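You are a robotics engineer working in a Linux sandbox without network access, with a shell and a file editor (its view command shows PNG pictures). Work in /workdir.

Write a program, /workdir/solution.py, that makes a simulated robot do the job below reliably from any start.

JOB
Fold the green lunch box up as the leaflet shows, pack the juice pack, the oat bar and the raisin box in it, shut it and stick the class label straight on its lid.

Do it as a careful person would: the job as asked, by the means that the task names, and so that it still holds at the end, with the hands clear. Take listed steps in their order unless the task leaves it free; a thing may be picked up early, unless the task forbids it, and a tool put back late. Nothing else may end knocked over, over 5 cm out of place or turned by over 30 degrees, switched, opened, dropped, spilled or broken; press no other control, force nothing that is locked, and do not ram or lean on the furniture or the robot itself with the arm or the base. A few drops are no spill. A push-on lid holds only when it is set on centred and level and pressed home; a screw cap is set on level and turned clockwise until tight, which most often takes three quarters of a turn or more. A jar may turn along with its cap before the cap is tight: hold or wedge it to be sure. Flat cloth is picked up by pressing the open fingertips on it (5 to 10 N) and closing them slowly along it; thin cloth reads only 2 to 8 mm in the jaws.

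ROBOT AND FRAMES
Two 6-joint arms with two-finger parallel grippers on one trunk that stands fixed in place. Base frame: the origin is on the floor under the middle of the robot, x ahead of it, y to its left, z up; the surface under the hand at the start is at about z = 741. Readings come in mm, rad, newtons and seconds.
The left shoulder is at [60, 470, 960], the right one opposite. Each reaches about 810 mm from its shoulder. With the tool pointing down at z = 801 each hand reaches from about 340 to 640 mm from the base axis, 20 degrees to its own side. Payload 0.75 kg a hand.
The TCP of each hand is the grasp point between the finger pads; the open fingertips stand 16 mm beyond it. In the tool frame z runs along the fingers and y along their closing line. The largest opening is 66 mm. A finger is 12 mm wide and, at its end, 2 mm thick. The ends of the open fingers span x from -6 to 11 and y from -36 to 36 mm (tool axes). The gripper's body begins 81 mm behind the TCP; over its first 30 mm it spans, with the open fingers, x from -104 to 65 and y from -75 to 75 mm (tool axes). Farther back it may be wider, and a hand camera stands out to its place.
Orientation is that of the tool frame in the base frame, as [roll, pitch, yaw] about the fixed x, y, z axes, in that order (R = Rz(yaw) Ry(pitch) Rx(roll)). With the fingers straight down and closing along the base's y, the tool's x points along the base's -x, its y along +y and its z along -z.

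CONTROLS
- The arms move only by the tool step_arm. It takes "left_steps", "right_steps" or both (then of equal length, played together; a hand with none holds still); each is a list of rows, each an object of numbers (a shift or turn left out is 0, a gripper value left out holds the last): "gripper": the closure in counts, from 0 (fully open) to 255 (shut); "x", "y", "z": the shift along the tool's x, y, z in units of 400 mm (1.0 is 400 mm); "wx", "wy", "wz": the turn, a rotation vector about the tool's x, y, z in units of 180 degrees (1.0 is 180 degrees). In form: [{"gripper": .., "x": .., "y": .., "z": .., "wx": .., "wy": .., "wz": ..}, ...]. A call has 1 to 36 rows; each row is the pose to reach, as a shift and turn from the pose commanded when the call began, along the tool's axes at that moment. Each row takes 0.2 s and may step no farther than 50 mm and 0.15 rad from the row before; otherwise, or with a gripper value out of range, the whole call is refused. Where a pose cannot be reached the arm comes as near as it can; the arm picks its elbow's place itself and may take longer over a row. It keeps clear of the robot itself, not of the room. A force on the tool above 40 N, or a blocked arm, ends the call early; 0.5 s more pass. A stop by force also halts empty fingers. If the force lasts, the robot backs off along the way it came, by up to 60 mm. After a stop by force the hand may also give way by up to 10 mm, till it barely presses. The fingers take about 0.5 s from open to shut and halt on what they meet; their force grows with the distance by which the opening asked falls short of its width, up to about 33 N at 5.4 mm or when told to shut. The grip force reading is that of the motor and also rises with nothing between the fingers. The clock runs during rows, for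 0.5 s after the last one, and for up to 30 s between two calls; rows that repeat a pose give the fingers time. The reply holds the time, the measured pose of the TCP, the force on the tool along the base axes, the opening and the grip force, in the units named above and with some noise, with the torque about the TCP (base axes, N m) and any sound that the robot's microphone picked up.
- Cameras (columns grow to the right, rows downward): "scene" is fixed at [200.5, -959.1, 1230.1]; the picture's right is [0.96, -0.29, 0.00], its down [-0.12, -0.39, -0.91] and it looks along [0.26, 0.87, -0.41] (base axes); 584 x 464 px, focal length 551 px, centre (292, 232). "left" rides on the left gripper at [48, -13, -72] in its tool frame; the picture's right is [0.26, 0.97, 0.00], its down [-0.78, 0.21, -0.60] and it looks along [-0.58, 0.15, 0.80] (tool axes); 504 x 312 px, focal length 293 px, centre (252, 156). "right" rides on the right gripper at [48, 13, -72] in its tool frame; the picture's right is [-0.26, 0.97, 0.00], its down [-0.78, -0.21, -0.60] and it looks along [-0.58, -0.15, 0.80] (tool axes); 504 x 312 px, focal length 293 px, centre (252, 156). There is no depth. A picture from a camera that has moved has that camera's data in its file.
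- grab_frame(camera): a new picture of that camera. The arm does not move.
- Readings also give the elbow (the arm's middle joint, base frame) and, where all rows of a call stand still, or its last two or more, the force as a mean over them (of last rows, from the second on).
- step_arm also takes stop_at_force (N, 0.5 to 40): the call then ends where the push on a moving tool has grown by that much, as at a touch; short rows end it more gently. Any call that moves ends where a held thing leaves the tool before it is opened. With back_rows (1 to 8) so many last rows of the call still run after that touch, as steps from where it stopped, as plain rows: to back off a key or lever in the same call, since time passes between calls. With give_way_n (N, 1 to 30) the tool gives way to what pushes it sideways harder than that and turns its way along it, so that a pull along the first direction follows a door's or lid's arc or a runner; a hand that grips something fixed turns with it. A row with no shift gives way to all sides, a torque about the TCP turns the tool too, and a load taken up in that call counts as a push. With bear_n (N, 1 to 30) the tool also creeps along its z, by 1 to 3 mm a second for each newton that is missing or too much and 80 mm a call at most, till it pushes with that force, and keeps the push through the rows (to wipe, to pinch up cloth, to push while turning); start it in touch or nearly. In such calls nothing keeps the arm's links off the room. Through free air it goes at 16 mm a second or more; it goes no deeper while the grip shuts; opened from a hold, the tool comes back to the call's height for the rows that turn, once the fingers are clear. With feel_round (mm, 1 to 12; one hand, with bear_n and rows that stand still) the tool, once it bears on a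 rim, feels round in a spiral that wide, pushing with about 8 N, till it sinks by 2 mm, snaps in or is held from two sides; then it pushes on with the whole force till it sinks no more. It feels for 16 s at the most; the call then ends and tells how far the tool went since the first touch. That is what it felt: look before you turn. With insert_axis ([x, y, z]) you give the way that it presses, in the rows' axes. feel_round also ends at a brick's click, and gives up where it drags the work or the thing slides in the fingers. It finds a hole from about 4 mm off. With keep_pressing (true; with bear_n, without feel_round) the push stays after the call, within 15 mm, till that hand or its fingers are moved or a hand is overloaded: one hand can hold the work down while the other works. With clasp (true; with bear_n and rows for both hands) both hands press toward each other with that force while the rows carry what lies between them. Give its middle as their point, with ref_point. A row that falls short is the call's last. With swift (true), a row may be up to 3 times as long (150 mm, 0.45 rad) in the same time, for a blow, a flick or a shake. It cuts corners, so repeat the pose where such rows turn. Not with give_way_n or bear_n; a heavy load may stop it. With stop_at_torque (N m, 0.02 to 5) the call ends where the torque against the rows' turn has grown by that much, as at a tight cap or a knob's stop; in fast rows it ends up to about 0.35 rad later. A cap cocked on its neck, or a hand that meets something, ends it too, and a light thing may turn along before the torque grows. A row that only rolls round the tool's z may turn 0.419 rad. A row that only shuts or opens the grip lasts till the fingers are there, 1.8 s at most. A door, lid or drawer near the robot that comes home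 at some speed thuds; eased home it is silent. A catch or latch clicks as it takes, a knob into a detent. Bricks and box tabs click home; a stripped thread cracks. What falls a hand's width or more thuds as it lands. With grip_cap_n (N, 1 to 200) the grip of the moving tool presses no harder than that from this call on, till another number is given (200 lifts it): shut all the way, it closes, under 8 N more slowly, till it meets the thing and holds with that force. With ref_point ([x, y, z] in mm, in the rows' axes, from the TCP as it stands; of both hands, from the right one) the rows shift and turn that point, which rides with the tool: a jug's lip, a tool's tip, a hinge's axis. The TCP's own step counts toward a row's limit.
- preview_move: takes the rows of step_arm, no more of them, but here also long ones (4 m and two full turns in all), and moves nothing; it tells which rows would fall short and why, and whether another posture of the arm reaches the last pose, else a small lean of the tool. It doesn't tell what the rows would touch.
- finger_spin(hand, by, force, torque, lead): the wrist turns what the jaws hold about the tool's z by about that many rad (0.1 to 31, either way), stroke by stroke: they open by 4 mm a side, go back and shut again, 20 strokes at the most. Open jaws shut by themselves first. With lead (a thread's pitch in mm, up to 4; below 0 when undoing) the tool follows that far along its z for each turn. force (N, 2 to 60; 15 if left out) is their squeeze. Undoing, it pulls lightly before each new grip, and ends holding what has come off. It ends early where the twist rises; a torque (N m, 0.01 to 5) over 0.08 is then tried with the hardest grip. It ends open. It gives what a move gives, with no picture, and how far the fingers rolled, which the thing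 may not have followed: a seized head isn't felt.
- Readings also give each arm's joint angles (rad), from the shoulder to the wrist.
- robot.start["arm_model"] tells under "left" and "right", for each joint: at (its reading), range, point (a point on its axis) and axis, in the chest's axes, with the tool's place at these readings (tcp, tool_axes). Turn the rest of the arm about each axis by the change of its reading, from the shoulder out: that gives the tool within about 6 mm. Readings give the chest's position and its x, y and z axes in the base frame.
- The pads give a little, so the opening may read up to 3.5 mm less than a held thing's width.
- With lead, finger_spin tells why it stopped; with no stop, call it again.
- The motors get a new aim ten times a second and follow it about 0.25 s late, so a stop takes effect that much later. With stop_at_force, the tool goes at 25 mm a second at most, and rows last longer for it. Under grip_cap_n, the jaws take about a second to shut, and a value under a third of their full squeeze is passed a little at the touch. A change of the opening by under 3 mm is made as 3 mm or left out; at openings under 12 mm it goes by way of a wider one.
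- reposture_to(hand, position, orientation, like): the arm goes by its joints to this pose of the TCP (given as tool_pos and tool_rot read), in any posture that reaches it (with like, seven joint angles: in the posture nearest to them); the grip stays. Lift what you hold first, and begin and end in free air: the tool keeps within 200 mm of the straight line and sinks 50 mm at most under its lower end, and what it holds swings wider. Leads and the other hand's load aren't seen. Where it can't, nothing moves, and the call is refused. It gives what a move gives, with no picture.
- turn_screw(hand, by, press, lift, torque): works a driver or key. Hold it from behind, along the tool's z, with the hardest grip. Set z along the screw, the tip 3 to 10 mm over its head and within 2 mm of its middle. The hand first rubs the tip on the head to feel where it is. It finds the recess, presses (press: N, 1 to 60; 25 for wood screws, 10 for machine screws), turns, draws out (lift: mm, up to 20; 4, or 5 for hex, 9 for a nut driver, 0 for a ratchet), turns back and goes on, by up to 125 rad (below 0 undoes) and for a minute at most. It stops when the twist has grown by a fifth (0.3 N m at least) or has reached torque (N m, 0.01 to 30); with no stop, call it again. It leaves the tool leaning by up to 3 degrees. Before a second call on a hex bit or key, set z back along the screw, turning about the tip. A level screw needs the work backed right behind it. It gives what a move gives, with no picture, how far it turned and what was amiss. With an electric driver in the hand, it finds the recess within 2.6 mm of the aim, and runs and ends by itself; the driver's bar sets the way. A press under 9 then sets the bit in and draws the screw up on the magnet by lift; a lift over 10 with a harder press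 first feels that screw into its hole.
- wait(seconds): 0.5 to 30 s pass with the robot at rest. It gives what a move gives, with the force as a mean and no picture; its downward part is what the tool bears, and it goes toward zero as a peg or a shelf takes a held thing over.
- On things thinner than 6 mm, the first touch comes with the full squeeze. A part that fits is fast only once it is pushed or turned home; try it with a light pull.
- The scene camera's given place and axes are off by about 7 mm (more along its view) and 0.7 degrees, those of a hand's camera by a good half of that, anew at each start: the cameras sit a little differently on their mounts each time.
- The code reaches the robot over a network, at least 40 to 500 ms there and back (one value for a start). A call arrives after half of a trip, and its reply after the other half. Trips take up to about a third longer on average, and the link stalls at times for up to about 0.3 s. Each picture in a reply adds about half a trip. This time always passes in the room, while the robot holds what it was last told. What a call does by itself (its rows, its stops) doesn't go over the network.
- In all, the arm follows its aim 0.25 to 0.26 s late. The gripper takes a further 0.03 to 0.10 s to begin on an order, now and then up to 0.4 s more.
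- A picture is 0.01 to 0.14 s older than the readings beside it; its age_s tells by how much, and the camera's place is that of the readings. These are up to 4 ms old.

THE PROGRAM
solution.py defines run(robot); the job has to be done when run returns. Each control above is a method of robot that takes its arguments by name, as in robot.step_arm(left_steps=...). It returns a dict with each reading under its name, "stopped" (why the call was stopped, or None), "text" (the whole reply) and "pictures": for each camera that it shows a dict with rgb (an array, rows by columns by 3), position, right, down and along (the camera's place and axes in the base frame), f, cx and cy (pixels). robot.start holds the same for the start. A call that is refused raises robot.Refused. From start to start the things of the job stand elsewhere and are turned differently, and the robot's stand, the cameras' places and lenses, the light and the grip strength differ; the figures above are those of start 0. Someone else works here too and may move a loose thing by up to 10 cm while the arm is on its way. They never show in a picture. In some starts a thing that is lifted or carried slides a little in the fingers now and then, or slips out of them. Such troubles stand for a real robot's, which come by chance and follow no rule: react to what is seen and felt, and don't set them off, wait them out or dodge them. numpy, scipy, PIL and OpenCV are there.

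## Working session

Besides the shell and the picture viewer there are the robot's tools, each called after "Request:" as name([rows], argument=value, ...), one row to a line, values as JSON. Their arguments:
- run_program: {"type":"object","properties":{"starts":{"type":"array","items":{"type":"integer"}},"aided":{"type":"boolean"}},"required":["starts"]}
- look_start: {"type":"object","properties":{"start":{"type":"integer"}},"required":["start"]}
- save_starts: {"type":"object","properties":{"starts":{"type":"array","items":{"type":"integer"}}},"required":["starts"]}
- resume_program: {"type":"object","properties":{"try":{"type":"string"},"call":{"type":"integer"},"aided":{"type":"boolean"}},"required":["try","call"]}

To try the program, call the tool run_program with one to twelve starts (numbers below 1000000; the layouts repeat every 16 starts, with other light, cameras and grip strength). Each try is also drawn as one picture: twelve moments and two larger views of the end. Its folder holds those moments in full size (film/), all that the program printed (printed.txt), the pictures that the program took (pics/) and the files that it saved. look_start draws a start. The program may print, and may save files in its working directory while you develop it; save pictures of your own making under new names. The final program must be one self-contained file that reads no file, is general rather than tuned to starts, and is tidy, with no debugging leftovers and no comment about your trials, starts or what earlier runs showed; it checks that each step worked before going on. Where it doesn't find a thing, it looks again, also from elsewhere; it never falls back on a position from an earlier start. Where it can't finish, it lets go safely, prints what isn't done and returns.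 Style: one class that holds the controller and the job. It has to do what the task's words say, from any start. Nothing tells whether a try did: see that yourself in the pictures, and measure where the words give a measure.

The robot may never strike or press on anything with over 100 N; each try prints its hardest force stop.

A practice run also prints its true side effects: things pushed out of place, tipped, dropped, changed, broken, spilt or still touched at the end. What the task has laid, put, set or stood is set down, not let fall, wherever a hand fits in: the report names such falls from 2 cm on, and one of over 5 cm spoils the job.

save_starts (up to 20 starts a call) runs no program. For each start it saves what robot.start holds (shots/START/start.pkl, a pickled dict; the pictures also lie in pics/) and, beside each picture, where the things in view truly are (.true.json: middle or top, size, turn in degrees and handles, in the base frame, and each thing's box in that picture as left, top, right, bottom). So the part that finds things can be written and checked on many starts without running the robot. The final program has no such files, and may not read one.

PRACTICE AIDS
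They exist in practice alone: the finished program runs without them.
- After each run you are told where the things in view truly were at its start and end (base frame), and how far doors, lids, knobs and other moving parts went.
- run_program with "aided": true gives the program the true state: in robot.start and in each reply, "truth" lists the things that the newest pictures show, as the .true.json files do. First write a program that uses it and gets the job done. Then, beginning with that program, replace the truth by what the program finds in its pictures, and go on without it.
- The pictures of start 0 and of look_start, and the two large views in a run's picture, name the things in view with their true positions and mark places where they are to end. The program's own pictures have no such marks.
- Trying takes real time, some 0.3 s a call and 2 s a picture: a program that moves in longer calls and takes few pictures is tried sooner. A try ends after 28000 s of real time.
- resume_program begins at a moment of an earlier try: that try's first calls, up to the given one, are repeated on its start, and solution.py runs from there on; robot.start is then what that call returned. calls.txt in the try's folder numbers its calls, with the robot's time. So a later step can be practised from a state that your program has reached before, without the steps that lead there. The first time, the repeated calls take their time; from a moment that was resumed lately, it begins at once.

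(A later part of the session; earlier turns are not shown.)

```bash
cd /workdir/runs; for s in 46 54 55 57; do echo "## $s"; grep -B4 -A5 "fingers missed" 140_start$s/out.txt | grep -v ^obs | cut -c1-150; done; grep -B4 -A4 "49 N" 140_start55/out.txt | cut -c1-150;  grep -B3 -A3 "would meet" 140_start52/out.txt | cut -c1-150
```

```text
## 46
DO 62 t147 feel table r 0 60 @400 -4 -124 r577/-178
DO 68 t157 feel table r 20 60 @400 -4 -124 r577/-178
DO 73 t167 feel table r 20 0 @400 -4 -124 r577/-178
DO 81 t185 take juice pack r 0 0 @400 -4 -124 r577/-178
Setback in folding the box: the fingers missed the juice pack
find10 94 juice pack 70 0.62 FAIL
DO 97 t218 take juice pack r 12 0 @401 -4 -124 r578/-178
DO 103 t235 set juice pack aside r [ 440 -593] @401 -4 -124 r578/-178
DO 110 t261 take raisin box r 0 0 @401 -4 -124 r578/-178
## 54
DO 84 t184 set oat bar aside r [ 451 -553] @294 27 -101 r549/-166
DO 91 t206 take raisin box r 0 180 @294 27 -101 r549/-166
DO 97 t219 set raisin box aside r [ 579 -497] @294 27 -101 r549/-166
DO 104 t236 take juice pack r 0 0 @294 27 -101 r549/-166
Setback in folding the box: the fingers missed the juice pack
DO 117 t272 take juice pack r 0 180 @293 26 -101 r549/-166
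DO 124 t287 set juice pack aside r [ 439 -450] @293 26 -101 r549/-166
DO 128 t303 drag box r 0 90 @294 27 -101 r549/-166
## 55
  > 506 t974 w28.2 p10 box -3 -18 0 0 fr=89
  = 516 t984 w65.7 p0 box -5 -2 -1 0
DO 519 t1005 take juice pack l 0 0 @309 811 140 r422/86
Setback in packing the juice pack: the fingers missed the juice pack
DO 536 t1044 take juice pack l -12 0 @308 812 140 r422/86
DO 542 t1064 pack juice pack l 51 @308 811 140 r422/86
## 57
DO 95 t232 set raisin box aside r [ 451 -553] @343 27 -110 r572/-171
DO 102 t254 take juice pack r 0 0 @343 27 -110 r572/-171
DO 108 t269 set juice pack aside r [ 577 -524] @343 27 -110 r572/-171
DO 115 t288 take oat bar r 0 0 @343 27 -110 r572/-171
Setback in folding the box: the fingers missed the oat bar
DO 128 t327 take oat bar r 0 180 @343 29 -110 r573/-171
DO 135 t345 set oat bar aside r [ 519 -445] @343 29 -110 r573/-171
DO 139 t360 lift left front ear l 52 0 -1 @343 26 -110 r526/-53
obs36 224 sll ok 296/309 mv 1 0 lfe:82 | d[-6.1 -1.2 -0.2] -0.6 t0 lfe=84 rt=1
  = 226 t458 w65.7 p0 box -6 -1 -1 0 rfe=84
obs37 229 sl ok 120/125 mv 0 -0  | d[-5.9 -1.3 -0.2] -0.5 t0 rt=1
DO 226 t464 fold right back ear l 130 43 -1 @392 770 152 r447/109
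  ! 230 stopped in row 8 (left hand): the force on the tool passed its limit at 49 N (the readings are from after the 
obs38 234 sl ok 136/143 mv 1 0 rfe:82 | d[-5.3 -1.3 -0.2] -0.5 t0 rfe=84 rt=1
  = 236 t475 w49.8 p0 box -5 -1 -1 0
obs39 240 sl ok 119/126 mv 0 -0  | d[-5.3 -1.6 -0.3] -0.4 t0 rfe=84 rt=1
DO 236 t480 fold right back ear l 120 43 -1 @393 769 151 r447/109
  = 95 t176 w66.1 p0 box -4 -0 1 0 lfe=29
obs22 99 sl ok 156/171 mv 1 0 lfe:30 | d[-4.9 -0.3  4.9] 0.7 t0 
DO 95 t189 fold front l 65 60 -1 @357 -130 -95 r669/-31
  ! 100 left hand out of reach, approached as far as the arm can: row 8 (row 8: the arm would meet the robot's body
obs23 106 sl ok 178/190 mv 22 7 fr:28 | d[-5.4  0.2  4.7] 0.8 t0 lfe=30
  = 108 t211 w66.1 p0 box -5 0 1 0 fr=27
obs24 113 sr ok 149/154 mv 1 -0  | d[-4.8  1.1  4.6] 0.8 t0 rbe=0
```

```bash
cd /workdir/runs; ls 140_start46; sed -n 82,90p 140_start46/calls.txt | cut -c1-300; grep -l "fingers missed the \(juice\|oat\|rais\)" */out.txt | wc -l; grep -c "left the tool" 1[2-4]*/out.txt | grep -v ":0" | wc -l; grep -h -B2 -A1 "left the tool\|has left the fingers" 1[2-4]*/out.txt | grep -A2 "^DO.*\(take\|pack\|set\) [jor]" | cut -c1-130 | head -30
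```

```text
calls.txt
film
film.png
log.pkl
out.txt
pics
printed.txt
solution.py
82 184.6 s step_arm
83 184.7 s grab_frame
84 187.5 s step_arm
85 194.5 s step_arm
86 196.5 s step_arm
87 199.1 s step_arm
88 201.5 s step_arm
89 204.2 s step_arm
90 204.3 s grab_frame
15
33
DO 577 t1302 take juice pack r 0 180 @376 -395 82 r325/69
  ! 584 stopped in row 6 (right hand): the held thing left the tool
Setback in packing the juice pack: stopped in row 6 (right hand): the held thing left the tool; the commanded pose is now the meas
--
DO 120 t280 set juice pack aside l [510 104] @315 366 -32 r275/-10
DO 127 t301 take raisin box l 0 0 @315 366 -32 r275/-10
  ! 134 stopped in row 5 (left hand): the held thing left the tool
Setback in folding the box: stopped in row 5 (left hand): the held thing left the tool; the commanded pose is now the measured one
--
DO 680 t1502 pack raisin box r -51 @505 -125 -64 r563/-102
  ! 685 stopped in row 10 (right hand): the held thing left the tool
  items jui [50.  5. 19.] -0 t0; rai [-51.  22.  13.] -0 t0;
--
DO 54 t134 take oat bar l 0 180 @287 402 -58 r237/-41
  ! 60 stopped in row 3 (left hand): the held thing left the tool
Setback in folding the box: stopped in row 3 (left hand): the held thing left the tool; the commanded pose is now the measured one
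--
DO 94 t229 take juice pack r 0 0 @398 49 -55 r619/-112
  ! 101 stopped in row 3 (right hand): the held thing left the tool
Setback in folding the box: stopped in row 3 (right hand): the held thing left the tool; the commanded pose is now the measured on
--
DO 591 t1393 take oat bar r 0 180 @407 -317 132 r379/108
  ! 598 stopped in row 3 (right hand): the held thing left the tool
Setback in packing the oat bar: stopped in row 3 (right hand): the held thing left the tool; the commanded pose is now the measure
--
DO 179 t405 set juice pack aside r [  180 -1037] @356 -465 -96 r296/-97
DO 186 t430 take oat bar r 0 0 @356 -465 -96 r296/-97
  ! 193 stopped in row 4 (right hand): the held thing left the tool
Setback in folding the box: stopped in row 4 (right hand): the held thing left the tool; the commanded pose is now the measured on
```

```bash
cd /workdir/dev; grep -n grab ../runs/140_start46/calls.txt | awk '$1+0>78 && $1+0<100' | cut -c1-80; cat pv.py | cut -c1-200
```

```text
79:79 173.1 s grab_frame
81:81 178.4 s grab_frame
83:83 184.7 s grab_frame
90:90 204.3 s grab_frame
91:91 204.5 s grab_frame
92:92 205.2 s grab_frame
94:94 210.2 s grab_frame
95:95 211.1 s grab_frame
97:97 214.2 s grab_frame
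99:99 218.4 s grab_frame
# pv.py run cols scale n... : logged pictures by call number -> /tmp/m.png ; optional crop x0,y0,x1,y1 in CROP
import sys,glob,os,cv2,numpy as np
d=min(glob.glob(f'/workdir/runs/{sys.argv[1]}*'),key=len); cols=int(sys.argv[2]); k=float(sys.argv[3])
F=sorted(glob.glob(d+'/pics/*.png'),key=lambda f:int(f.split('/')[-1].split('_')[0])); K=[int(l.split()[0]) for l in open(d+'/calls.txt') if 'grab_frame' in l]
ims=[]
for n in map(int,sys.argv[4:]):
    n=min(K[-len(F):],key=lambda m:abs(m-n)); im=cv2.imread(F[K.index(n)-len(K)])
    if os.environ.get('CROP') and im.shape[0]>400: x0,y0,x1,y1=map(int,os.environ['CROP'].split(',')); im=im[y0:y1,x0:x1]
    im=cv2.resize(im,None,fx=k,fy=k,interpolation=cv2.INTER_CUBIC if k>1 else cv2.INTER_AREA); cv2.putText(im,str(n),(2,12),0,.45,(0,255,255),1); ims.append(im)
h=max(i.shape[0] for i in ims);w=max(i.shape[1] for i in ims)
W=np.zeros((h*((len(ims)+cols-1)//cols),w*min(cols,len(ims)),3),np.uint8)
for k,i in enumerate(ims): W[h*(k//cols):][:i.shape[0],w*(k%cols):][:,:i.shape[1]]=i
cv2.imwrite('/tmp/m.png',W)
```

```bash
cd /workdir/dev; python3 pv.py 140_start46 4 0.6 83 90 94 97; cp /tmp/m.png /tmp/m1.png; sed -n 106,114p ../runs/140_start54/calls.txt | tr '\n' ';'; python3 pv.py 140_start54 4 0.6 106 113 116 119; python3 -c "
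import cv2,numpy as np
a,b=cv2.imread('/tmp/m1.png'),cv2.imread('/tmp/m.png'); w=max(a.shape[1],b.shape[1]); cv2.imwrite('/tmp/m.png',np.vstack([np.pad(x,((0,0),(0,w-x.shape[1]),(0,0))) for x in(a,b)]))"
```

```text
106 236.5 s grab_frame;107 239.2 s step_arm;108 246.2 s step_arm;109 248.0 s step_arm;110 250.1 s step_arm;111 252.5 s step_arm;112 255.1 s step_arm;113 255.2 s grab_frame;114 255.3 s grab_frame;
```

View /tmp/m.png

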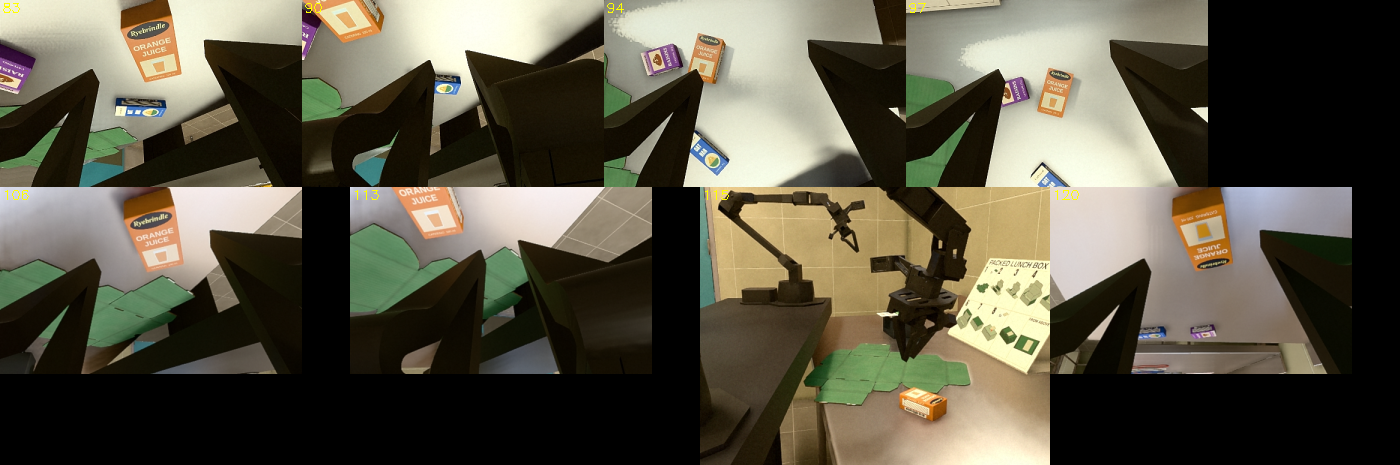

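```bash
cd /workdir/dev; cat > _e.py <<'EOF'
from ed import *
rep("""leave=[self.at_tip(shift(height * Z) @ held, 0) for height in (9, 45)])""","""leave=[self.at_tip(shift(45 * Z) @ held, 0)])""")
rep("""            self.move(legs['leave'][:1], stride=3, dwell=3)
""","")
rep("""            self.move(legs['leave'][1:], stride=12)
""","""            self.move(legs['leave'], stride=10)
""")
put('30','''
    def expect(self, angles, beyond=40, slide=12):
        """Looks how near some creases have come to the angles that a stroke should have left them at, unless they are locked."""
        angles = {name: angle for name, angle in angles.items() if name not in self.locked_creases()}
        self.state = self.bent(angles)
        self.review({name: angle + beyond for name, angle in angles.items()}, slide)
''')
EOF
python3 _e.py; grep -n "spread=" src/*.py; python3 build.py 140_start52 s640 <<'EOF'
def test(j): j.run()
EOF
```

```text
resume 140_start52 640
```

```bash
cd /workdir/dev; python3 build.py < std.py
```

```text
(no output)
```

Request:
run_program(starts=[58,59,60,61,62,63,64,65,66,68], aided=true)

```text
start 58: the program ran to its end; ended at 1334 s after 724 calls; force stops 0; side effects: none; picture: runs/141_start58/film.png
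truly, at the start (base frame, mm): green lunch box middle [195.0, 639.0, 751.0], turned -23.0 degrees; juice pack middle [663.0, 507.0, 764.0], turned -70.0 degrees; green lunch box inside top [197.0, 642.0, 752.0], turned -23.0 degrees; oat bar middle [500.0, 650.0, 758.0], turned 118.0 degrees; raisin box middle [487.0, 450.0, 758.0], turned 134.0 degrees; class label middle [19.0, 917.0, 825.0], turned -7.0 degrees; green lunch box right inner wall middle [371.0, 563.0, 751.0], turned to 0.0 degrees (shut 90.0, open 0.0); green lunch box right front ear middle [272.0, 517.0, 751.0], turned to -0.0 degrees (shut 90.0, open 0.0); green lunch box right wall top middle [342.0, 576.0, 751.0], turned to 0.0 degrees (shut 90.0, open 0.0); green lunch box right outer wall middle [312.0, 588.0, 751.0], turned to -0.0 degrees (shut 90.0, open 0.0); green lunch box right back ear middle [337.0, 667.0, 751.0], turned to 0.0 degrees (shut 90.0, open 0.0); green lunch box front wall middle [163.0, 563.0, 751.0], turned to 0.0 degrees (shut 90.0, open 0.0); green lunch box right lid wing middle [360.0, 748.0, 751.0], turned to 0.0 degrees (shut 90.0, open 0.0); green lunch box back wall middle [228.0, 715.0, 751.0], turned to -0.0 degrees (shut 90.0, open 0.0)
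truly, at the end (base frame, mm): class label middle [347.0, 573.0, 808.0], turned -166.0 degrees; green lunch box right wall top middle [267.0, 549.0, 809.0], turned to 84.8 degrees (shut 90.0, open 0.0); green lunch box right lid wing middle [275.0, 550.0, 785.0], turned to 89.0 degrees (shut 90.0, open 0.0); green lunch box right inner wall middle [271.0, 550.0, 781.0], turned to 94.4 degrees (shut 90.0, open 0.0); green lunch box right outer wall middle [264.0, 548.0, 780.0], turned to 89.5 degrees (shut 90.0, open 0.0); green lunch box lid middle [359.0, 573.0, 807.0], turned to 91.4 degrees (shut 90.0, open 0.0); green lunch box tuck flap middle [346.0, 623.0, 779.0], turned to 88.1 degrees (shut 90.0, open 0.0); green lunch box front wall middle [345.0, 626.0, 780.0], turned to 89.3 degrees (shut 90.0, open 0.0); green lunch box left wall top middle [451.0, 599.0, 809.0], turned to 84.6 degrees (shut 90.0, open 0.0); green lunch box left lid wing middle [444.0, 596.0, 785.0], turned to 89.0 degrees (shut 90.0, open 0.0); green lunch box left inner wall middle [447.0, 598.0, 781.0], turned to 94.7 degrees (shut 90.0, open 0.0); green lunch box left outer wall middle [454.0, 600.0, 780.0], turned to 89.5 degrees (shut 90.0, open 0.0)
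truly, parts that move: green lunch box right inner wall turns from 90 (shut) to 0 (open) degrees: 0 at the start, 0 to 113 on the way, 94.4 at the end; green lunch box right front ear turns from 90 (shut) to 0 (open) degrees: -0 at the start, -11.4 to 142.2 on the way, 89.5 at the end; green lunch box right wall top turns from 90 (shut) to 0 (open) degrees: 0 at the start, 0 to 98.2 on the way, 84.8 at the end; green lunch box right outer wall turns from 90 (shut) to 0 (open) degrees: -0 at the start, -2 to 92.3 on the way, 89.5 at the end; green lunch box right back ear turns from 90 (shut) to 0 (open) degrees: 0 at the start, -1.2 to 128.2 on the way, 89.5 at the end; green lunch box front wall turns from 90 (shut) to 0 (open) degrees: 0 at the start, 0 to 140.9 on the way, 89.3 at the end; green lunch box right lid wing turns from 90 (shut) to 0 (open) degrees: 0 at the start, 0 to 143.7 on the way, 89 at the end; green lunch box back wall turns from 90 (shut) to 0 (open) degrees: -0 at the start, -0 to 140.8 on the way, 91.1 at the end

start 59: the program ran to its end; ended at 2025 s after 849 calls; force stops 0; side effects: none; picture: runs/141_start59/film.png
truly, at the start (base frame, mm): green lunch box middle [477.0, -22.0, 745.0], turned -81.0 degrees; juice pack middle [528.0, -298.0, 758.0], turned -70.0 degrees; green lunch box inside top [480.0, -21.0, 746.0], turned -81.0 degrees; oat bar middle [662.0, -232.0, 752.0], turned -161.0 degrees; raisin box middle [648.0, -392.0, 752.0], turned 58.0 degrees; class label middle [621.0, 303.0, 818.0], turned -50.0 degrees; green lunch box left front ear middle [377.0, 83.0, 745.0], turned to -0.0 degrees (shut 90.0, open 0.0); green lunch box right front ear middle [414.0, -152.0, 745.0], turned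 to -0.0 degrees (shut 90.0, open 0.0); green lunch box front wall middle [395.0, -35.0, 745.0], turned to 0.0 degrees (shut 90.0, open 0.0); green lunch box right inner wall middle [506.0, -211.0, 745.0], turned to 0.0 degrees (shut 90.0, open 0.0); green lunch box left outer wall middle [457.0, 104.0, 745.0], turned to -0.0 degrees (shut 90.0, open 0.0); green lunch box right wall top middle [501.0, -180.0, 745.0], turned to 0.0 degrees (shut 90.0, open 0.0); green lunch box left wall top middle [452.0, 136.0, 745.0], turned to 0.0 degrees (shut 90.0, open 0.0); green lunch box left inner wall middle [447.0, 168.0, 745.0], turned to 0.0 degrees (shut 90.0, open 0.0); green lunch box right outer wall middle [496.0, -148.0, 745.0], turned to -0.0 degrees (shut 90.0, open 0.0); green lunch box left back ear middle [539.0, 108.0, 745.0], turned to 0.0 degrees (shut 90.0, open 0.0)
truly, at the end (base frame, mm): class label middle [459.0, -79.0, 802.0], turned -75.0 degrees; green lunch box right wall top middle [476.0, -156.0, 803.0], turned to 82.6 degrees (shut 90.0, open 0.0)
truly, parts that move: green lunch box left front ear turns from 90 (shut) to 0 (open) degrees: -0 at the start, -19.6 to 142.2 on the way, 89.5 at the end; green lunch box right front ear turns from 90 (shut) to 0 (open) degrees: -0 at the start, -21.1 to 141.4 on the way, 89.5 at the end; green lunch box front wall turns from 90 (shut) to 0 (open) degrees: 0 at the start, 0 to 145 on the way, 89.4 at the end; green lunch box right inner wall turns from 90 (shut) to 0 (open) degrees: 0 at the start, 0 to 100.8 on the way, 96.6 at the end; green lunch box left outer wall turns from 90 (shut) to 0 (open) degrees: -0 at the start, -0 to 92.5 on the way, 89.6 at the end; green lunch box right wall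 top turns from 90 (shut) to 0 (open) degrees: 0 at the start, 0 to 94.9 on the way, 82.6 at the end; green lunch box left wall top turns from 90 (shut) to 0 (open) degrees: 0 at the start, 0 to 84.1 on the way, 82.5 at the end; green lunch box left inner wall turns from 90 (shut) to 0 (open) degrees: 0 at the start, 0 to 119.6 on the way, 96.7 at the end

start 60: the program ran to its end; ended at 377 s after 188 calls; force stops 0; side effects: none; picture: runs/141_start60/film.png
truly, at the start (base frame, mm): green lunch box middle [413.0, 209.0, 739.0], turned -55.0 degrees; juice pack middle [436.0, -248.0, 752.0], turned -49.0 degrees; green lunch box inside top [416.0, 211.0, 740.0], turned -55.0 degrees; oat bar middle [576.0, -107.0, 746.0], turned 146.0 degrees; raisin box middle [448.0, -85.0, 746.0], turned 93.0 degrees; class label middle [436.0, 546.0, 813.0], turned -91.0 degrees; green lunch box right front ear middle [415.0, 65.0, 739.0], turned to -0.0 degrees (shut 90.0, open 0.0); green lunch box left back ear middle [410.0, 353.0, 739.0], turned to 0.0 degrees (shut 90.0, open 0.0); green lunch box left lid wing middle [485.0, 393.0, 739.0], turned to 0.0 degrees (shut 90.0, open 0.0); label feeder middle [479.0, 545.0, 775.0], turned -91.0 degrees; green lunch box left outer wall middle [339.0, 313.0, 739.0], turned to -0.0 degrees (shut 90.0, open 0.0); green lunch box left wall top middle [320.0, 339.0, 739.0], turned to 0.0 degrees (shut 90.0, open 0.0); green lunch box back wall middle [480.0, 257.0, 739.0], turned to -0.0 degrees (shut 90.0, open 0.0); green lunch box lid middle [547.0, 304.0, 739.0], turned to -0.0 degrees (shut 90.0, open 0.0); green lunch box left inner wall middle [302.0, 365.0, 739.0], turned to 0.0 degrees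 (shut 90.0, open 0.0); green lunch box right inner wall middle [524.0, 53.0, 739.0], turned to 0.0 degrees (shut 90.0, open 0.0)
truly, at the end (base frame, mm): green lunch box middle [406.0, 220.0, 739.0], turned -60.0 degrees; juice pack middle [449.0, -365.0, 752.0], turned -29.0 degrees; green lunch box inside top [410.0, 222.0, 741.0], turned -60.0 degrees; oat bar middle [576.0, -107.0, 746.0], turned 146.0 degrees; class label middle [436.0, 546.0, 813.0], turned -91.0 degrees; green lunch box left inner wall middle [312.0, 387.0, 739.0], turned to -0.0 degrees (shut 90.0, open 0.0); green lunch box left wall top middle [328.0, 359.0, 739.0], turned to -0.0 degrees (shut 90.0, open 0.0); green lunch box left outer wall middle [344.0, 331.0, 739.0], turned to -0.0 degrees (shut 90.0, open 0.0); label feeder middle [479.0, 545.0, 775.0], turned -91.0 degrees; green lunch box left front ear middle [279.0, 280.0, 752.0], turned to 33.1 degrees (shut 90.0, open 0.0); green lunch box left back ear middle [419.0, 363.0, 739.0], turned to 0.1 degrees (shut 90.0, open 0.0); green lunch box left lid wing middle [497.0, 396.0, 739.0], turned to 0.2 degrees (shut 90.0, open 0.0); green lunch box back wall middle [479.0, 261.0, 739.0], turned to 0.2 degrees (shut 90.0, open 0.0); green lunch box front wall middle [334.0, 179.0, 739.0], turned to -0.7 degrees (shut 90.0, open 0.0); green lunch box lid middle [549.0, 301.0, 739.0], turned to 0.2 degrees (shut 90.0, open 0.0)
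truly, parts that move: green lunch box right front ear turns from 90 (shut) to 0 (open) degrees: -0 at the start, -0 to 60.9 on the way, 26.9 at the end; green lunch box left back ear turns from 90 (shut) to 0 (open) degrees: 0 at the start, 0 to 0.1 on the way, 0.1 at the end; green lunch box left lid wing turns from 90 (shut) to 0 (open) degrees: 0 at the start, 0 to 0.2 on the way, 0.2 at the end; green lunch box left outer wall turns from 90 (shut) to 0 (open) degrees: -0 at the start, -0.1 to 0.2 on the way, -0 at the end; green lunch box left wall top turns from 90 (shut) to 0 (open) degrees: 0 at the start, 0 to 0 on the way, -0 at the end; green lunch box back wall turns from 90 (shut) to 0 (open) degrees: -0 at the start, -0.1 to 0.2 on the way, 0.2 at the end; green lunch box lid turns from 90 (shut) to 0 (open) degrees: -0 at the start, -0 to 0.2 on the way, 0.2 at the end; green lunch box left inner wall turns from 90 (shut) to 0 (open) degrees: 0 at the start, 0 to 0 on the way, -0 at the end

start 61: the program ran to its end; ended at 1914 s after 857 calls; force stops 0; side effects: none; picture: runs/141_start61/film.png
truly, at the start (base frame, mm): green lunch box middle [467.0, -110.0, 751.0], turned 72.0 degrees; juice pack middle [402.0, -459.0, 765.0], turned -95.0 degrees; green lunch box inside top [463.0, -109.0, 753.0], turned 72.0 degrees; oat bar middle [545.0, -427.0, 758.0], turned 31.0 degrees; raisin box middle [312.0, -292.0, 759.0], turned 53.0 degrees; class label middle [544.0, 301.0, 825.0], turned -64.0 degrees; green lunch box right lid wing middle [343.0, 43.0, 751.0], turned to 0.0 degrees (shut 90.0, open 0.0); green lunch box right back ear middle [425.0, 28.0, 751.0], turned to 0.0 degrees (shut 90.0, open 0.0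); green lunch box lid middle [310.0, -60.0, 751.0], turned to -0.0 degrees (shut 90.0, open 0.0); green lunch box back wall middle [388.0, -85.0, 751.0], turned to -0.0 degrees (shut 90.0, open 0.0); green lunch box tuck flap middle [236.0, -37.0, 751.0], turned to -0.0 degrees (shut 90.0, open 0.0); green lunch box right outer wall middle [506.0, 11.0, 751.0], turned to -0.0 degrees (shut 90.0, open 0.0); green lunch box right wall top middle [516.0, 42.0, 751.0], turned to 0.0 degrees (shut 90.0, open 0.0); green lunch box right inner wall middle [525.0, 72.0, 751.0], turned to 0.0 degrees (shut 90.0, open 0.0); green lunch box left lid wing middle [277.0, -163.0, 751.0], turned to 0.0 degrees (shut 90.0, open 0.0); green lunch box left inner wall middle [409.0, -293.0, 751.0], turned to 0.0 degrees (shut 90.0, open 0.0)
truly, at the end (base frame, mm): green lunch box middle [485.0, -1.0, 751.0], turned 0.0 degrees; class label middle [500.0, 3.0, 809.0], turned 180.0 degrees; label feeder middle [582.0, 319.0, 787.0], turned -64.0 degrees
truly, parts that move: green lunch box right lid wing turns from 90 (shut) to 0 (open) degrees: 0 at the start, -23.2 to 139.4 on the way, 89 at the end; green lunch box right back ear turns from 90 (shut) to 0 (open) degrees: 0 at the start, -5.4 to 129.8 on the way, 89.5 at the end; green lunch box lid turns from 90 (shut) to 0 (open) degrees: -0 at the start, -1.9 to 91.5 on the way, 91.5 at the end; green lunch box back wall turns from 90 (shut) to 0 (open) degrees: -0 at the start, -0.1 to 140 on the way, 91.1 at the end; green lunch box tuck flap turns from 90 (shut) to 0 (open) degrees: -0 at the start, -7.8 to 116.1 on the way, 88.1 at the end; green lunch box right outer wall turns from 90 (shut) to 0 (open) degrees: -0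 at the start, -0 to 90.5 on the way, 89.5 at the end; green lunch box right wall top turns from 90 (shut) to 0 (open) degrees: 0 at the start, 0 to 92.3 on the way, 84.7 at the end; green lunch box right inner wall turns from 90 (shut) to 0 (open) degrees: 0 at the start, 0 to 98.9 on the way, 94.5 at the end

start 62: the program ran to its end; ended at 1799 s after 913 calls; force stops 0; side effects: none; picture: runs/141_start62/film.png
truly, at the start (base frame, mm): green lunch box middle [330.0, -94.0, 745.0], turned -124.0 degrees; juice pack middle [326.0, -523.0, 759.0], turned -129.0 degrees; green lunch box inside top [333.0, -96.0, 747.0], turned -124.0 degrees; oat bar middle [260.0, -400.0, 752.0], turned -66.0 degrees; raisin box middle [447.0, -398.0, 753.0], turned -7.0 degrees; class label middle [598.0, 250.0, 819.0], turned -118.0 degrees; green lunch box front wall middle [261.0, -47.0, 745.0], turned to 0.0 degrees (shut 90.0, open 0.0); green lunch box left front ear middle [328.0, 50.0, 745.0], turned to -0.0 degrees (shut 90.0, open 0.0); green lunch box left outer wall middle [401.0, 12.0, 745.0], turned to -0.0 degrees (shut 90.0, open 0.0); green lunch box right front ear middle [196.0, -146.0, 745.0], turned to -0.0 degrees (shut 90.0, open 0.0); green lunch box left wall top middle [419.0, 39.0, 745.0], turned to 0.0 degrees (shut 90.0, open 0.0); green lunch box back wall middle [399.0, -140.0, 745.0], turned to -0.0 degrees (shut 90.0, open 0.0); green lunch box right outer wall middle [258.0, -199.0, 745.0], turned to -0.0 degrees (shut 90.0, open 0.0); green lunch box left back ear middle [464.0, -41.0, 745.0], turned to 0.0 degrees (shut 90.0, open 0.0); green lunch box left inner wall middle [437.0, 65.0, 745.0], turned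 to 0.0 degrees (shut 90.0, open 0.0); green lunch box right wall top middle [240.0, -226.0, 745.0], turned to 0.0 degrees (shut 90.0, open 0.0)
truly, at the end (base frame, mm): green lunch box middle [417.0, 52.0, 745.0], turned 24.0 degrees; class label middle [428.0, 58.0, 803.0], turned -156.0 degrees
truly, parts that move: green lunch box front wall turns from 90 (shut) to 0 (open) degrees: 0 at the start, -0.2 to 142.3 on the way, 89.4 at the end; green lunch box left front ear turns from 90 (shut) to 0 (open) degrees: -0 at the start, -15.1 to 142.6 on the way, 89.5 at the end; green lunch box left outer wall turns from 90 (shut) to 0 (open) degrees: -0 at the start, -1.9 to 91.5 on the way, 89.6 at the end; green lunch box right front ear turns from 90 (shut) to 0 (open) degrees: -0 at the start, -12.3 to 140.8 on the way, 89.5 at the end; green lunch box left wall top turns from 90 (shut) to 0 (open) degrees: 0 at the start, 0 to 80.1 on the way, 78.6 at the end; green lunch box back wall turns from 90 (shut) to 0 (open) degrees: -0 at the start, -0 to 140.1 on the way, 91 at the end; green lunch box right outer wall turns from 90 (shut) to 0 (open) degrees: -0 at the start, -0 to 91.3 on the way, 89.6 at the end; green lunch box left back ear turns from 90 (shut) to 0 (open) degrees: 0 at the start, -8 to 129.9 on the way, 89.5 at the end

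start 63: the program ran to its end; ended at 2125 s after 875 calls; force stops 0; side effects: none; picture: runs/141_start63/film.png
truly, at the start (base frame, mm): green lunch box middle [494.0, 127.0, 734.0], turned 27.0 degrees; juice pack middle [631.0, -200.0, 747.0], turned -176.0 degrees; green lunch box inside top [492.0, 130.0, 735.0], turned 27.0 degrees; oat bar middle [519.0, -164.0, 741.0], turned 37.0 degrees; raisin box middle [420.0, -191.0, 741.0], turned 137.0 degrees; class label middle [418.0, 470.0, 808.0], turned -73.0 degrees; green lunch box left front ear middle [425.0, 1.0, 734.0], turned to -0.0 degrees (shut 90.0, open 0.0); green lunch box left back ear middle [351.0, 146.0, 734.0], turned to 0.0 degrees (shut 90.0, open 0.0); green lunch box left lid wing middle [323.0, 226.0, 734.0], turned to 0.0 degrees (shut 90.0, open 0.0); green lunch box left inner wall middle [323.0, 41.0, 734.0], turned to 0.0 degrees (shut 90.0, open 0.0); green lunch box left wall top middle [351.0, 55.0, 734.0], turned to 0.0 degrees (shut 90.0, open 0.0); green lunch box left outer wall middle [380.0, 69.0, 734.0], turned to -0.0 degrees (shut 90.0, open 0.0); green lunch box back wall middle [457.0, 201.0, 734.0], turned to -0.0 degrees (shut 90.0, open 0.0); green lunch box lid middle [420.0, 274.0, 734.0], turned to -0.0 degrees (shut 90.0, open 0.0); green lunch box tuck flap middle [385.0, 343.0, 734.0], turned to -0.0 degrees (shut 90.0, open 0.0); green lunch box front wall middle [531.0, 53.0, 734.0], turned to 0.0 degrees (shut 90.0, open 0.0)
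truly, at the end (base frame, mm): class label middle [478.0, 195.0, 791.0], turned -86.0 degrees; label feeder middle [459.0, 483.0, 770.0], turned -73.0 degrees; green lunch box left wall top middle [475.0, 301.0, 792.0], turned to 84.9 degrees (shut 90.0, open 0.0); green lunch box left outer wall middle [474.0, 304.0, 763.0], turned to 89.5 degrees (shut 90.0, open 0.0); green lunch box left lid wing middle [476.0, 293.0, 768.0], turned to 89.0 degrees (shut 90.0, open 0.0); green lunch box left inner wall middle [475.0, 297.0, 764.0], turned to 94.3 degrees (shut 90.0, open 0.0); green lunch box front wall middle [428.0, 202.0, 763.0], turned to 89.4 degrees (shut 90.0, open 0.0); green lunch box tuck flap middle [431.0, 202.0, 762.0], turned to 88.1 degrees (shut 90.0, open 0.0); green lunch box lid middle [483.0, 206.0, 790.0], turned to 91.5 degrees (shut 90.0, open 0.0)
truly, parts that move: green lunch box left front ear turns from 90 (shut) to 0 (open) degrees: -0 at the start, -32.9 to 141.7 on the way, 89.5 at the end; green lunch box left back ear turns from 90 (shut) to 0 (open) degrees: 0 at the start, -5.5 to 130.1 on the way, 89.5 at the end; green lunch box left lid wing turns from 90 (shut) to 0 (open) degrees: 0 at the start, -15.9 to 142.8 on the way, 89 at the end; green lunch box left inner wall turns from 90 (shut) to 0 (open) degrees: 0 at the start, 0 to 98.3 on the way, 94.3 at the end; green lunch box left wall top turns from 90 (shut) to 0 (open) degrees: 0 at the start, 0 to 98.2 on the way, 84.9 at the end; green lunch box left outer wall turns from 90 (shut) to 0 (open) degrees: -0 at the start, -4.6 to 92 on the way, 89.5 at the end; green lunch box back wall turns from 90 (shut) to 0 (open) degrees: -0 at the start, -0.1 to 139.7 on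 the way, 91.1 at the end; green lunch box lid turns from 90 (shut) to 0 (open) degrees: -0 at the start, -2.1 to 91.5 on the way, 91.5 at the end

start 64: the program ran to its end; ended at 1598 s after 859 calls; force stops 0; side effects: none; picture: runs/141_start64/film.png
truly, at the start (base frame, mm): green lunch box middle [346.0, -134.0, 733.0], turned -60.0 degrees; juice pack middle [426.0, -389.0, 746.0], turned 12.0 degrees; green lunch box inside top [350.0, -132.0, 734.0], turned -60.0 degrees; oat bar middle [534.0, -466.0, 740.0], turned 138.0 degrees; raisin box middle [294.0, -412.0, 740.0], turned 49.0 degrees; class label middle [629.0, 252.0, 807.0], turned -122.0 degrees; green lunch box left wall top middle [266.0, 4.0, 733.0], turned to 0.0 degrees (shut 90.0, open 0.0); green lunch box left outer wall middle [282.0, -24.0, 733.0], turned to -0.0 degrees (shut 90.0, open 0.0); green lunch box left inner wall middle [250.0, 32.0, 733.0], turned to 0.0 degrees (shut 90.0, open 0.0); green lunch box left back ear middle [358.0, 9.0, 733.0], turned to 0.0 degrees (shut 90.0, open 0.0); green lunch box left front ear middle [216.0, -72.0, 733.0], turned to -0.0 degrees (shut 90.0, open 0.0); green lunch box left lid wing middle [435.0, 42.0, 733.0], turned to 0.0 degrees (shut 90.0, open 0.0); green lunch box back wall middle [418.0, -93.0, 733.0], turned to -0.0 degrees (shut 90.0, open 0.0); green lunch box front wall middle [274.0, -176.0, 733.0], turned to 0.0 degrees (shut 90.0, open 0.0); green lunch box lid middle [489.0, -52.0, 733.0], turned to -0.0 degrees (shut 90.0, open 0.0); green lunch box tuck flap middle [556.0, -13.0, 733.0], turned to -0.0 degrees (shut 90.0, open 0.0)
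truly, at the end (base frame, mm): green lunch box inside top [356.0, -143.0, 734.0], turned -125.0 degrees; class label middle [349.0, -157.0, 790.0], turned -124.0 degrees; green lunch box right wall top middle [299.0, -219.0, 791.0], turned to 83.1 degrees (shut 90.0, open 0.0); green lunch box right outer wall middle [297.0, -222.0, 762.0], turned to 89.6 degrees (shut 90.0, open 0.0); green lunch box right inner wall middle [301.0, -216.0, 763.0], turned to 96.2 degrees (shut 90.0, open 0.0); green lunch box lid middle [353.0, -141.0, 788.0], turned to 91.5 degrees (shut 90.0, open 0.0); green lunch box back wall middle [397.0, -171.0, 762.0], turned to 91.1 degrees (shut 90.0, open 0.0)
truly, parts that move: green lunch box left wall top turns from 90 (shut) to 0 (open) degrees: 0 at the start, 0 to 87.9 on the way, 86.2 at the end; green lunch box left outer wall turns from 90 (shut) to 0 (open) degrees: -0 at the start, -0 to 92.2 on the way, 89.5 at the end; green lunch box left inner wall turns from 90 (shut) to 0 (open) degrees: 0 at the start, -0.2 to 120.9 on the way, 93.1 at the end; green lunch box left back ear turns from 90 (shut) to 0 (open) degrees: 0 at the start, -1.4 to 129 on the way, 89.5 at the end; green lunch box left front ear turns from 90 (shut) to 0 (open) degrees: -0 at the start, -11.3 to 142.3 on the way, 89.5 at the end; green lunch box left lid wing turns from 90 (shut) to 0 (open) degrees: 0 at the start, 0 to 140.1 on the way, 89 at the end; green lunch box back wall turns from 90 (shut) to 0 (open) degrees: -0 at the start, -0 to 140 on the way, 91.1 at the end; green lunch box front wall turns from 90 (shut) to 0 (open) degrees: 0 at the start, -0.9 to 141.8 on the way, 89.4 at the end

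start 65: the program ran to its end; ended at 1788 s after 877 calls; force stops 0; side effects: none; picture: runs/141_start65/film.png
truly, at the start (base frame, mm): green lunch box middle [406.0, 114.0, 735.0], turned 100.0 degrees; juice pack middle [401.0, -222.0, 748.0], turned -45.0 degrees; green lunch box inside top [402.0, 113.0, 736.0], turned 100.0 degrees; oat bar middle [571.0, -125.0, 742.0], turned -66.0 degrees; raisin box middle [315.0, -150.0, 742.0], turned -80.0 degrees; class label middle [277.0, 546.0, 809.0], turned -69.0 degrees; green lunch box right outer wall middle [385.0, 240.0, 735.0], turned to -0.0 degrees (shut 90.0, open 0.0); green lunch box right front ear middle [467.0, 244.0, 735.0], turned to -0.0 degrees (shut 90.0, open 0.0); green lunch box right wall top middle [379.0, 271.0, 735.0], turned to 0.0 degrees (shut 90.0, open 0.0); green lunch box front wall middle [488.0, 128.0, 735.0], turned to 0.0 degrees (shut 90.0, open 0.0); green lunch box right inner wall middle [374.0, 303.0, 735.0], turned to 0.0 degrees (shut 90.0, open 0.0); green lunch box right back ear middle [306.0, 217.0, 735.0], turned to 0.0 degrees (shut 90.0, open 0.0); green lunch box back wall middle [324.0, 100.0, 735.0], turned to -0.0 degrees (shut 90.0, open 0.0); leaflet middle [609.0, 384.0, 866.0], turned -56.0 degrees; green lunch box right lid wing middle [225.0, 193.0, 735.0], turned to 0.0 degrees (shut 90.0, open 0.0); green lunch box left lid wing middle [261.0, -20.0, 735.0], turned to 0.0 degrees (shut 90.0, open 0.0)
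truly, at the end (base frame, mm): class label middle [348.0, 188.0, 792.0], turned -96.0 degrees; label feeder middle [316.0, 561.0, 771.0], turned -69.0 degrees; green lunch box left wall top middle [364.0, 294.0, 793.0], turned to 83.3 degrees (shut 90.0, open 0.0); green lunch box left outer wall middle [365.0, 297.0, 764.0], turned to 89.6 degrees (shut 90.0, open 0.0); green lunch box left lid wing middle [364.0, 286.0, 769.0], turned to 89.0 degrees (shut 90.0, open 0.0); green lunch box left inner wall middle [364.0, 290.0, 765.0], turned to 96.0 degrees (shut 90.0, open 0.0); green lunch box lid middle [355.0, 199.0, 790.0], turned to 91.5 degrees (shut 90.0, open 0.0); green lunch box front wall middle [300.0, 205.0, 764.0], turned to 89.3 degrees (shut 90.0, open 0.0); green lunch box tuck flap middle [303.0, 204.0, 763.0], turned to 88.1 degrees (shut 90.0, open 0.0); leaflet middle [609.0, 384.0, 866.0], turned -56.0 degrees; green lunch box back wall middle [407.0, 193.0, 764.0], turned to 91.1 degrees (shut 90.0, open 0.0); green lunch box right wall top middle [344.0, 104.0, 793.0], turned to 84.1 degrees (shut 90.0, open 0.0); green lunch box right lid wing middle [346.0, 112.0, 769.0], turned to 89.0 degrees (shut 90.0, open 0.0)
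truly, parts that move: green lunch box right outer wall turns from 90 (shut) to 0 (open) degrees: -0 at the start, -0 to 91.4 on the way, 89.5 at the end; green lunch box right front ear turns from 90 (shut) to 0 (open) degrees: -0 at the start, -22.6 to 142.7 on the way, 89.5 at the end; green lunch box right wall top turns from 90 (shut) to 0 (open) degrees: 0 at the start, 0 to 97.9 on the way, 84.1 at the end; green lunch box front wall turns from 90 (shut) to 0 (open) degrees: 0 at the start, 0 to 145.7 on the way, 89.3 at the end; green lunch box right inner wall turns from 90 (shut) to 0 (open) degrees: 0 at the start, 0 to 99.7 on the way, 95.1 at the end; green lunch box right back ear turns from 90 (shut) to 0 (open) degrees: 0 at the start, -8 to 129.9 on the way, 89.5 at the end; green lunch box back wall turns from 90 (shut) to 0 (open) degrees: -0 at the start, -0.1 to 139.9 on the way, 91.1 at the end; green lunch box right lid wing turns from 90 (shut) to 0 (open) degrees: 0 at the start, 0 to 142 on the way, 89 at the end

start 66: the program ran to its end; ended at 2114 s after 913 calls; force stops 0; side effects: none; picture: runs/141_start66/film.png
truly, at the start (base frame, mm): green lunch box middle [280.0, 12.0, 735.0], turned -60.0 degrees; juice pack middle [321.0, -346.0, 749.0], turned -39.0 degrees; green lunch box inside top [284.0, 14.0, 737.0], turned -60.0 degrees; oat bar middle [562.0, -133.0, 742.0], turned -51.0 degrees; raisin box middle [554.0, -297.0, 743.0], turned 53.0 degrees; class label middle [430.0, 363.0, 809.0], turned -98.0 degrees; green lunch box right inner wall middle [377.0, -154.0, 735.0], turned to 0.0 degrees (shut 90.0, open 0.0); green lunch box right wall top middle [361.0, -126.0, 735.0], turned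 to 0.0 degrees (shut 90.0, open 0.0); green lunch box right outer wall middle [345.0, -99.0, 735.0], turned to -0.0 degrees (shut 90.0, open 0.0); green lunch box back wall middle [352.0, 54.0, 735.0], turned to -0.0 degrees (shut 90.0, open 0.0); green lunch box left outer wall middle [216.0, 122.0, 735.0], turned to -0.0 degrees (shut 90.0, open 0.0); green lunch box right front ear middle [270.0, -132.0, 735.0], turned to -0.0 degrees (shut 90.0, open 0.0); green lunch box left back ear middle [291.0, 155.0, 735.0], turned to 0.0 degrees (shut 90.0, open 0.0); green lunch box left wall top middle [200.0, 150.0, 735.0], turned to 0.0 degrees (shut 90.0, open 0.0); green lunch box front wall middle [209.0, -30.0, 735.0], turned to 0.0 degrees (shut 90.0, open 0.0); green lunch box left front ear middle [150.0, 73.0, 735.0], turned to -0.0 degrees (shut 90.0, open 0.0)
truly, at the end (base frame, mm): class label middle [455.0, 82.0, 793.0], turned -137.0 degrees; label feeder middle [473.0, 357.0, 771.0], turned -98.0 degrees
truly, parts that move: green lunch box right inner wall turns from 90 (shut) to 0 (open) degrees: 0 at the start, 0 to 120.8 on the way, 93.3 at the end; green lunch box right wall top turns from 90 (shut) to 0 (open) degrees: 0 at the start, 0 to 86.2 on the way, 86 at the end; green lunch box right outer wall turns from 90 (shut) to 0 (open) degrees: -0 at the start, -2 to 92 on the way, 89.5 at the end; green lunch box back wall turns from 90 (shut) to 0 (open) degrees: -0 at the start, -0.1 to 140.1 on the way, 91 at the end; green lunch box left outer wall turns from 90 (shut) to 0 (open) degrees: -0 at the start, -0.1 to 92.4 on the way, 89.5 at the end; green lunch box right front ear turns from 90 (shut) to 0 (open) degrees: -0 at the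 start, -13.6 to 142.5 on the way, 89.5 at the end; green lunch box left back ear turns from 90 (shut) to 0 (open) degrees: 0 at the start, -4.9 to 109.4 on the way, 89.5 at the end; green lunch box left wall top turns from 90 (shut) to 0 (open) degrees: 0 at the start, 0 to 93.6 on the way, 84.5 at the end

start 68: the program ran to its end; ended at 1743 s after 867 calls; force stops 0; side effects: none; picture: runs/141_start68/film.png
truly, at the start (base frame, mm): green lunch box middle [355.0, -97.0, 748.0], turned -100.0 degrees; juice pack middle [627.0, -315.0, 761.0], turned 110.0 degrees; green lunch box inside top [359.0, -98.0, 749.0], turned -100.0 degrees; oat bar middle [361.0, -508.0, 755.0], turned -81.0 degrees; raisin box middle [355.0, -367.0, 755.0], turned -63.0 degrees; class label middle [623.0, 246.0, 822.0], turned -86.0 degrees; green lunch box left front ear middle [295.0, 33.0, 748.0], turned to -0.0 degrees (shut 90.0, open 0.0); green lunch box front wall middle [274.0, -83.0, 748.0], turned to -0.0 degrees (shut 90.0, open 0.0); green lunch box left outer wall middle [377.0, 29.0, 748.0], turned to -0.0 degrees (shut 90.0, open 0.0); green lunch box left wall top middle [382.0, 60.0, 748.0], turned to 0.0 degrees (shut 90.0, open 0.0); green lunch box left inner wall middle [387.0, 92.0, 748.0], turned to 0.0 degrees (shut 90.0, open 0.0); green lunch box left back ear middle [456.0, 6.0, 748.0], turned to 0.0 degrees (shut 90.0, open 0.0); green lunch box back wall middle [437.0, -111.0, 748.0], turned to -0.0 degrees (shut 90.0, open 0.0); green lunch box right front ear middle [255.0, -200.0, 748.0], turned to -0.0 degrees (shut 90.0, open 0.0); green lunch box right inner wall middle [323.0, -286.0, 748.0], turned to 0.0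 degrees (shut 90.0, open 0.0); green lunch box right back ear middle [416.0, -228.0, 748.0], turned to 0.0 degrees (shut 90.0, open 0.0)
truly, at the end (base frame, mm): class label middle [414.0, -16.0, 805.0], turned -160.0 degrees
truly, parts that move: green lunch box left front ear turns from 90 (shut) to 0 (open) degrees: -0 at the start, -16.5 to 142.7 on the way, 89.5 at the end; green lunch box front wall turns from 90 (shut) to 0 (open) degrees: -0 at the start, -1.7 to 142.9 on the way, 89.4 at the end; green lunch box left outer wall turns from 90 (shut) to 0 (open) degrees: -0 at the start, -1.3 to 91.7 on the way, 89.6 at the end; green lunch box left wall top turns from 90 (shut) to 0 (open) degrees: 0 at the start, -0.1 to 97.7 on the way, 82.7 at the end; green lunch box left inner wall turns from 90 (shut) to 0 (open) degrees: 0 at the start, -0.1 to 101.1 on the way, 96.5 at the end; green lunch box left back ear turns from 90 (shut) to 0 (open) degrees: 0 at the start, -7.7 to 128.4 on the way, 89.5 at the end; green lunch box back wall turns from 90 (shut) to 0 (open) degrees: -0 at the start, -0.1 to 141 on the way, 91.1 at the end; green lunch box right front ear turns from 90 (shut) to 0 (open) degrees: -0 at the start, -13.6 to 140.8 on the way, 89.5 at the end
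```

```bash
cd /workdir/dev; ./sum.sh | sed -E 's/^(# [^ ]+).*(.{40})$/\1 ..\2/'; grep -v "^  >\|^obs" ../runs/141_start60/out.txt | tail -28 | cut -c1-150
```

```text
# 141_start58: ..w slide lw rw f shut take-l stick press 
The label lies on the lid, 1 degrees from straight.
# 141_start59: ..de lw rw f shut drag take-l stick press 
Setback in packing the juice pack: the fingers missed the juice pack
The label lies on the lid, 0 degrees from straight.
# 141_start60: ..-rfe lift-lfe f f f f f take-jp set-jpa 
find0 9 feeder 70 0.44 FAIL
Setback in folding the box: the hand cannot get there to draw the oat bar nearer
Setback in folding the box: the hand cannot get there to draw the oat bar nearer
Setback in folding the box: the hand cannot get there to draw the oat bar nearer
Setback in folding the box: the hand cannot get there to draw the oat bar nearer
Not done: folding the box
# 141_start61: ..slide rw f shut drag take-l stick press 
The label lies on the lid, 1 degrees from straight.
# 141_start62: ..slide rw f shut drag take-l stick press 
Setback in folding the box: the fingers missed the raisin box
The label lies on the lid, 1 degrees from straight.
# 141_start63: ..w slide lw rw f shut take-l stick press 
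The label lies on the lid, 0 degrees from straight.
# 141_start64: .. rw f shut drag take-l stick drag press 
Setback in packing the raisin box: the fingers missed the raisin box
Setback in packing the raisin box: stopped in row 5 (right hand): the held thing left the tool; the commanded 
The label lies on the lid, 1 degrees from straight.
# 141_start65: ..slide rw f shut drag take-l stick press 
Setback in folding the box: the fingers missed the raisin box
The label lies on the lid, 0 degrees from straight.
# 141_start66: ..de lw rw f shut drag take-l stick press 
The label lies on the lid, 1 degrees from straight.
# 141_start68: ..slide rw f shut drag take-l stick press 
  ! 105 left hand out of reach, approached as far as the arm can: row 8 (row 8: the arm would meet the robot's
Setback in packing the juice pack: stopped in row 4 (right hand): the held thing left the tool; the commanded 
The label lies on the lid, 2 degrees from straight.
find0 9 feeder 70 0.44 FAIL
DO 51 t129 lift right front ear l 52 -12 1 @412 208 -54 r439/-18
  = 69 t146 w66.0 p0 box -2 1 0 0 rfe=14
DO 69 t151 lift right front ear l 52 -12 1 @411 217 -58 r433/-23
  = 89 t170 w65.5 p0 box -1 1 0 0 rfe=27
DO 89 t182 lift left front ear l 52 12 1 @407 222 -60 r426/-25
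  = 109 t206 w66.0 p0 box -1 0 1 0 lfe=33
DO 109 t223 feel table r 0 0 @406 219 -61 r771/-124
DO 117 t232 feel table r 20 0 @406 219 -61 r771/-124
DO 123 t243 feel table r 0 60 @406 219 -61 r771/-124
DO 129 t255 feel table r 20 180 @406 219 -61 r771/-124
DO 136 t266 feel table r 20 120 @406 219 -61 r771/-124
DO 146 t289 take juice pack r 0 180 @406 219 -61 r771/-124
DO 151 t301 set juice pack aside r [ 446 -366] @406 219 -61 r771/-124
Setback in folding the box: the hand cannot get there to draw the oat bar nearer
Setback in folding the box: the hand cannot get there to draw the oat bar nearer
Setback in folding the box: the hand cannot get there to draw the oat bar nearer
Setback in folding the box: the hand cannot get there to draw the oat bar nearer
Not done: folding the box
Not done: packing the juice pack
Not done: packing the raisin box
Not done: packing the oat bar
Not done: shutting the lid
Not done: sticking the label on
Not done: pressing the label down
== MARK end 188 t 376.6 cpu 56
```

```bash
cd /workdir/dev; cat > /tmp/a.py <<'EOF'
import sys; sys.path.insert(0,'/workdir/dev')
from core import *
r=Replay('141_start60'); j=r.at('end')
print({n:(t.pose[:3,3].round(),round(bearing(t.pose[:,0]))) for n,t in j.things.items()},j.workers,j.truth.get('leaflet'))
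why(j,j.raking('oat bar','right'),lim=-1)
for p in (19,-19,-32,-45): print(p); why(j,j.taking('oat bar','right',p,(0,24,-24,44,-44)),lim=-0.02)
cv2.imwrite('/tmp/m.png',plan_view(j))
EOF
python3 /tmp/a.py | cut -c1-420
```

```text
{'leaflet': (array([599.,  22., 738.]), -47), 'raisin box': (array([446., -86., 747.]), 93), 'feeder': (array([437., 544., 813.]), -91), 'juice pack': (array([ 446., -366.,  753.]), 150), 'oat bar': (array([ 576., -109.,  746.]), 146)} ['left', 'right'] {'name': 'leaflet', 'centre': [782.0, 273.0, 870.0], 'size': [420.0, 193.0, 265.0], 'yaw': -72.0, 'tilt': 0, 'foot_top_z': [737.0, 1003.0]}
35 right 1 room 0.03 j1 {'leaflet': -29} clear 30
42 right 1 room -0.18 j1 {'leaflet': -23} clear 30
19
0 180 right 1 room 0.17 j1 {'leaflet': -32} clear 30
0 180 right -1 room -0.01 j3 {'leaflet': -32} clear 30
24 180 right 1 room 0.08 j1 {'leaflet': -32} clear 30
24 180 right -1 room 0.08 j1 {'leaflet': -32} clear 30
-44 180 right 1 room 0.16 j1 {'leaflet': -21} clear 30
-44 180 right -1 room 0.00 j3 {'leaflet': -21} clear 30
-19
0 0 right 1 room 0.15 j1 {'leaflet': -30} clear 30
0 0 right -1 room -0.00 j3 {'leaflet': -30} clear 30
24 0 right 1 room 0.06 j1 {'leaflet': -31} clear 26
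24 0 right -1 room 0.06 j1 {'leaflet': -31} clear 26
-24 0 right 1 room 0.17 j1 {'leaflet': -28} clear 30
-44 0 right 1 room 0.15 j1 {'leaflet': -22} clear 30
-44 0 right -1 room 0.01 j3 {'leaflet': -22} clear 30
-32
0 0 right 1 room 0.26 j1 {'leaflet': -31} clear 30
0 0 right -1 room 0.25 j3 {'leaflet': -31} clear 30
24 0 right 1 room 0.16 j1 {'leaflet': -32} clear 25
24 0 right -1 room 0.16 j1 {'leaflet': -32} clear 25
-24 0 right 1 room 0.15 j1 {'leaflet': -32} clear 30
-44 0 right 1 room 0.26 j1 {'leaflet': -19} clear 30
-44 0 right -1 room 0.26 j1 {'leaflet': -19} clear 30
-45
0 0 right 1 room 0.15 j1 {'leaflet': -32} clear 18
0 0 right -1 room 0.15 j1 {'leaflet': -32} clear 18
24 0 right 1 room 0.18 j1 {'leaflet': -30} clear 18
24 0 right -1 room 0.18 j1 {'leaflet': -30} clear 18
-44 0 right 1 room 0.18 j1 {'leaflet': -17, 'raisin box': 0} clear 18
-44 0 right -1 room 0.18 j1 {'leaflet': -17, 'raisin box': 0} clear 18
```

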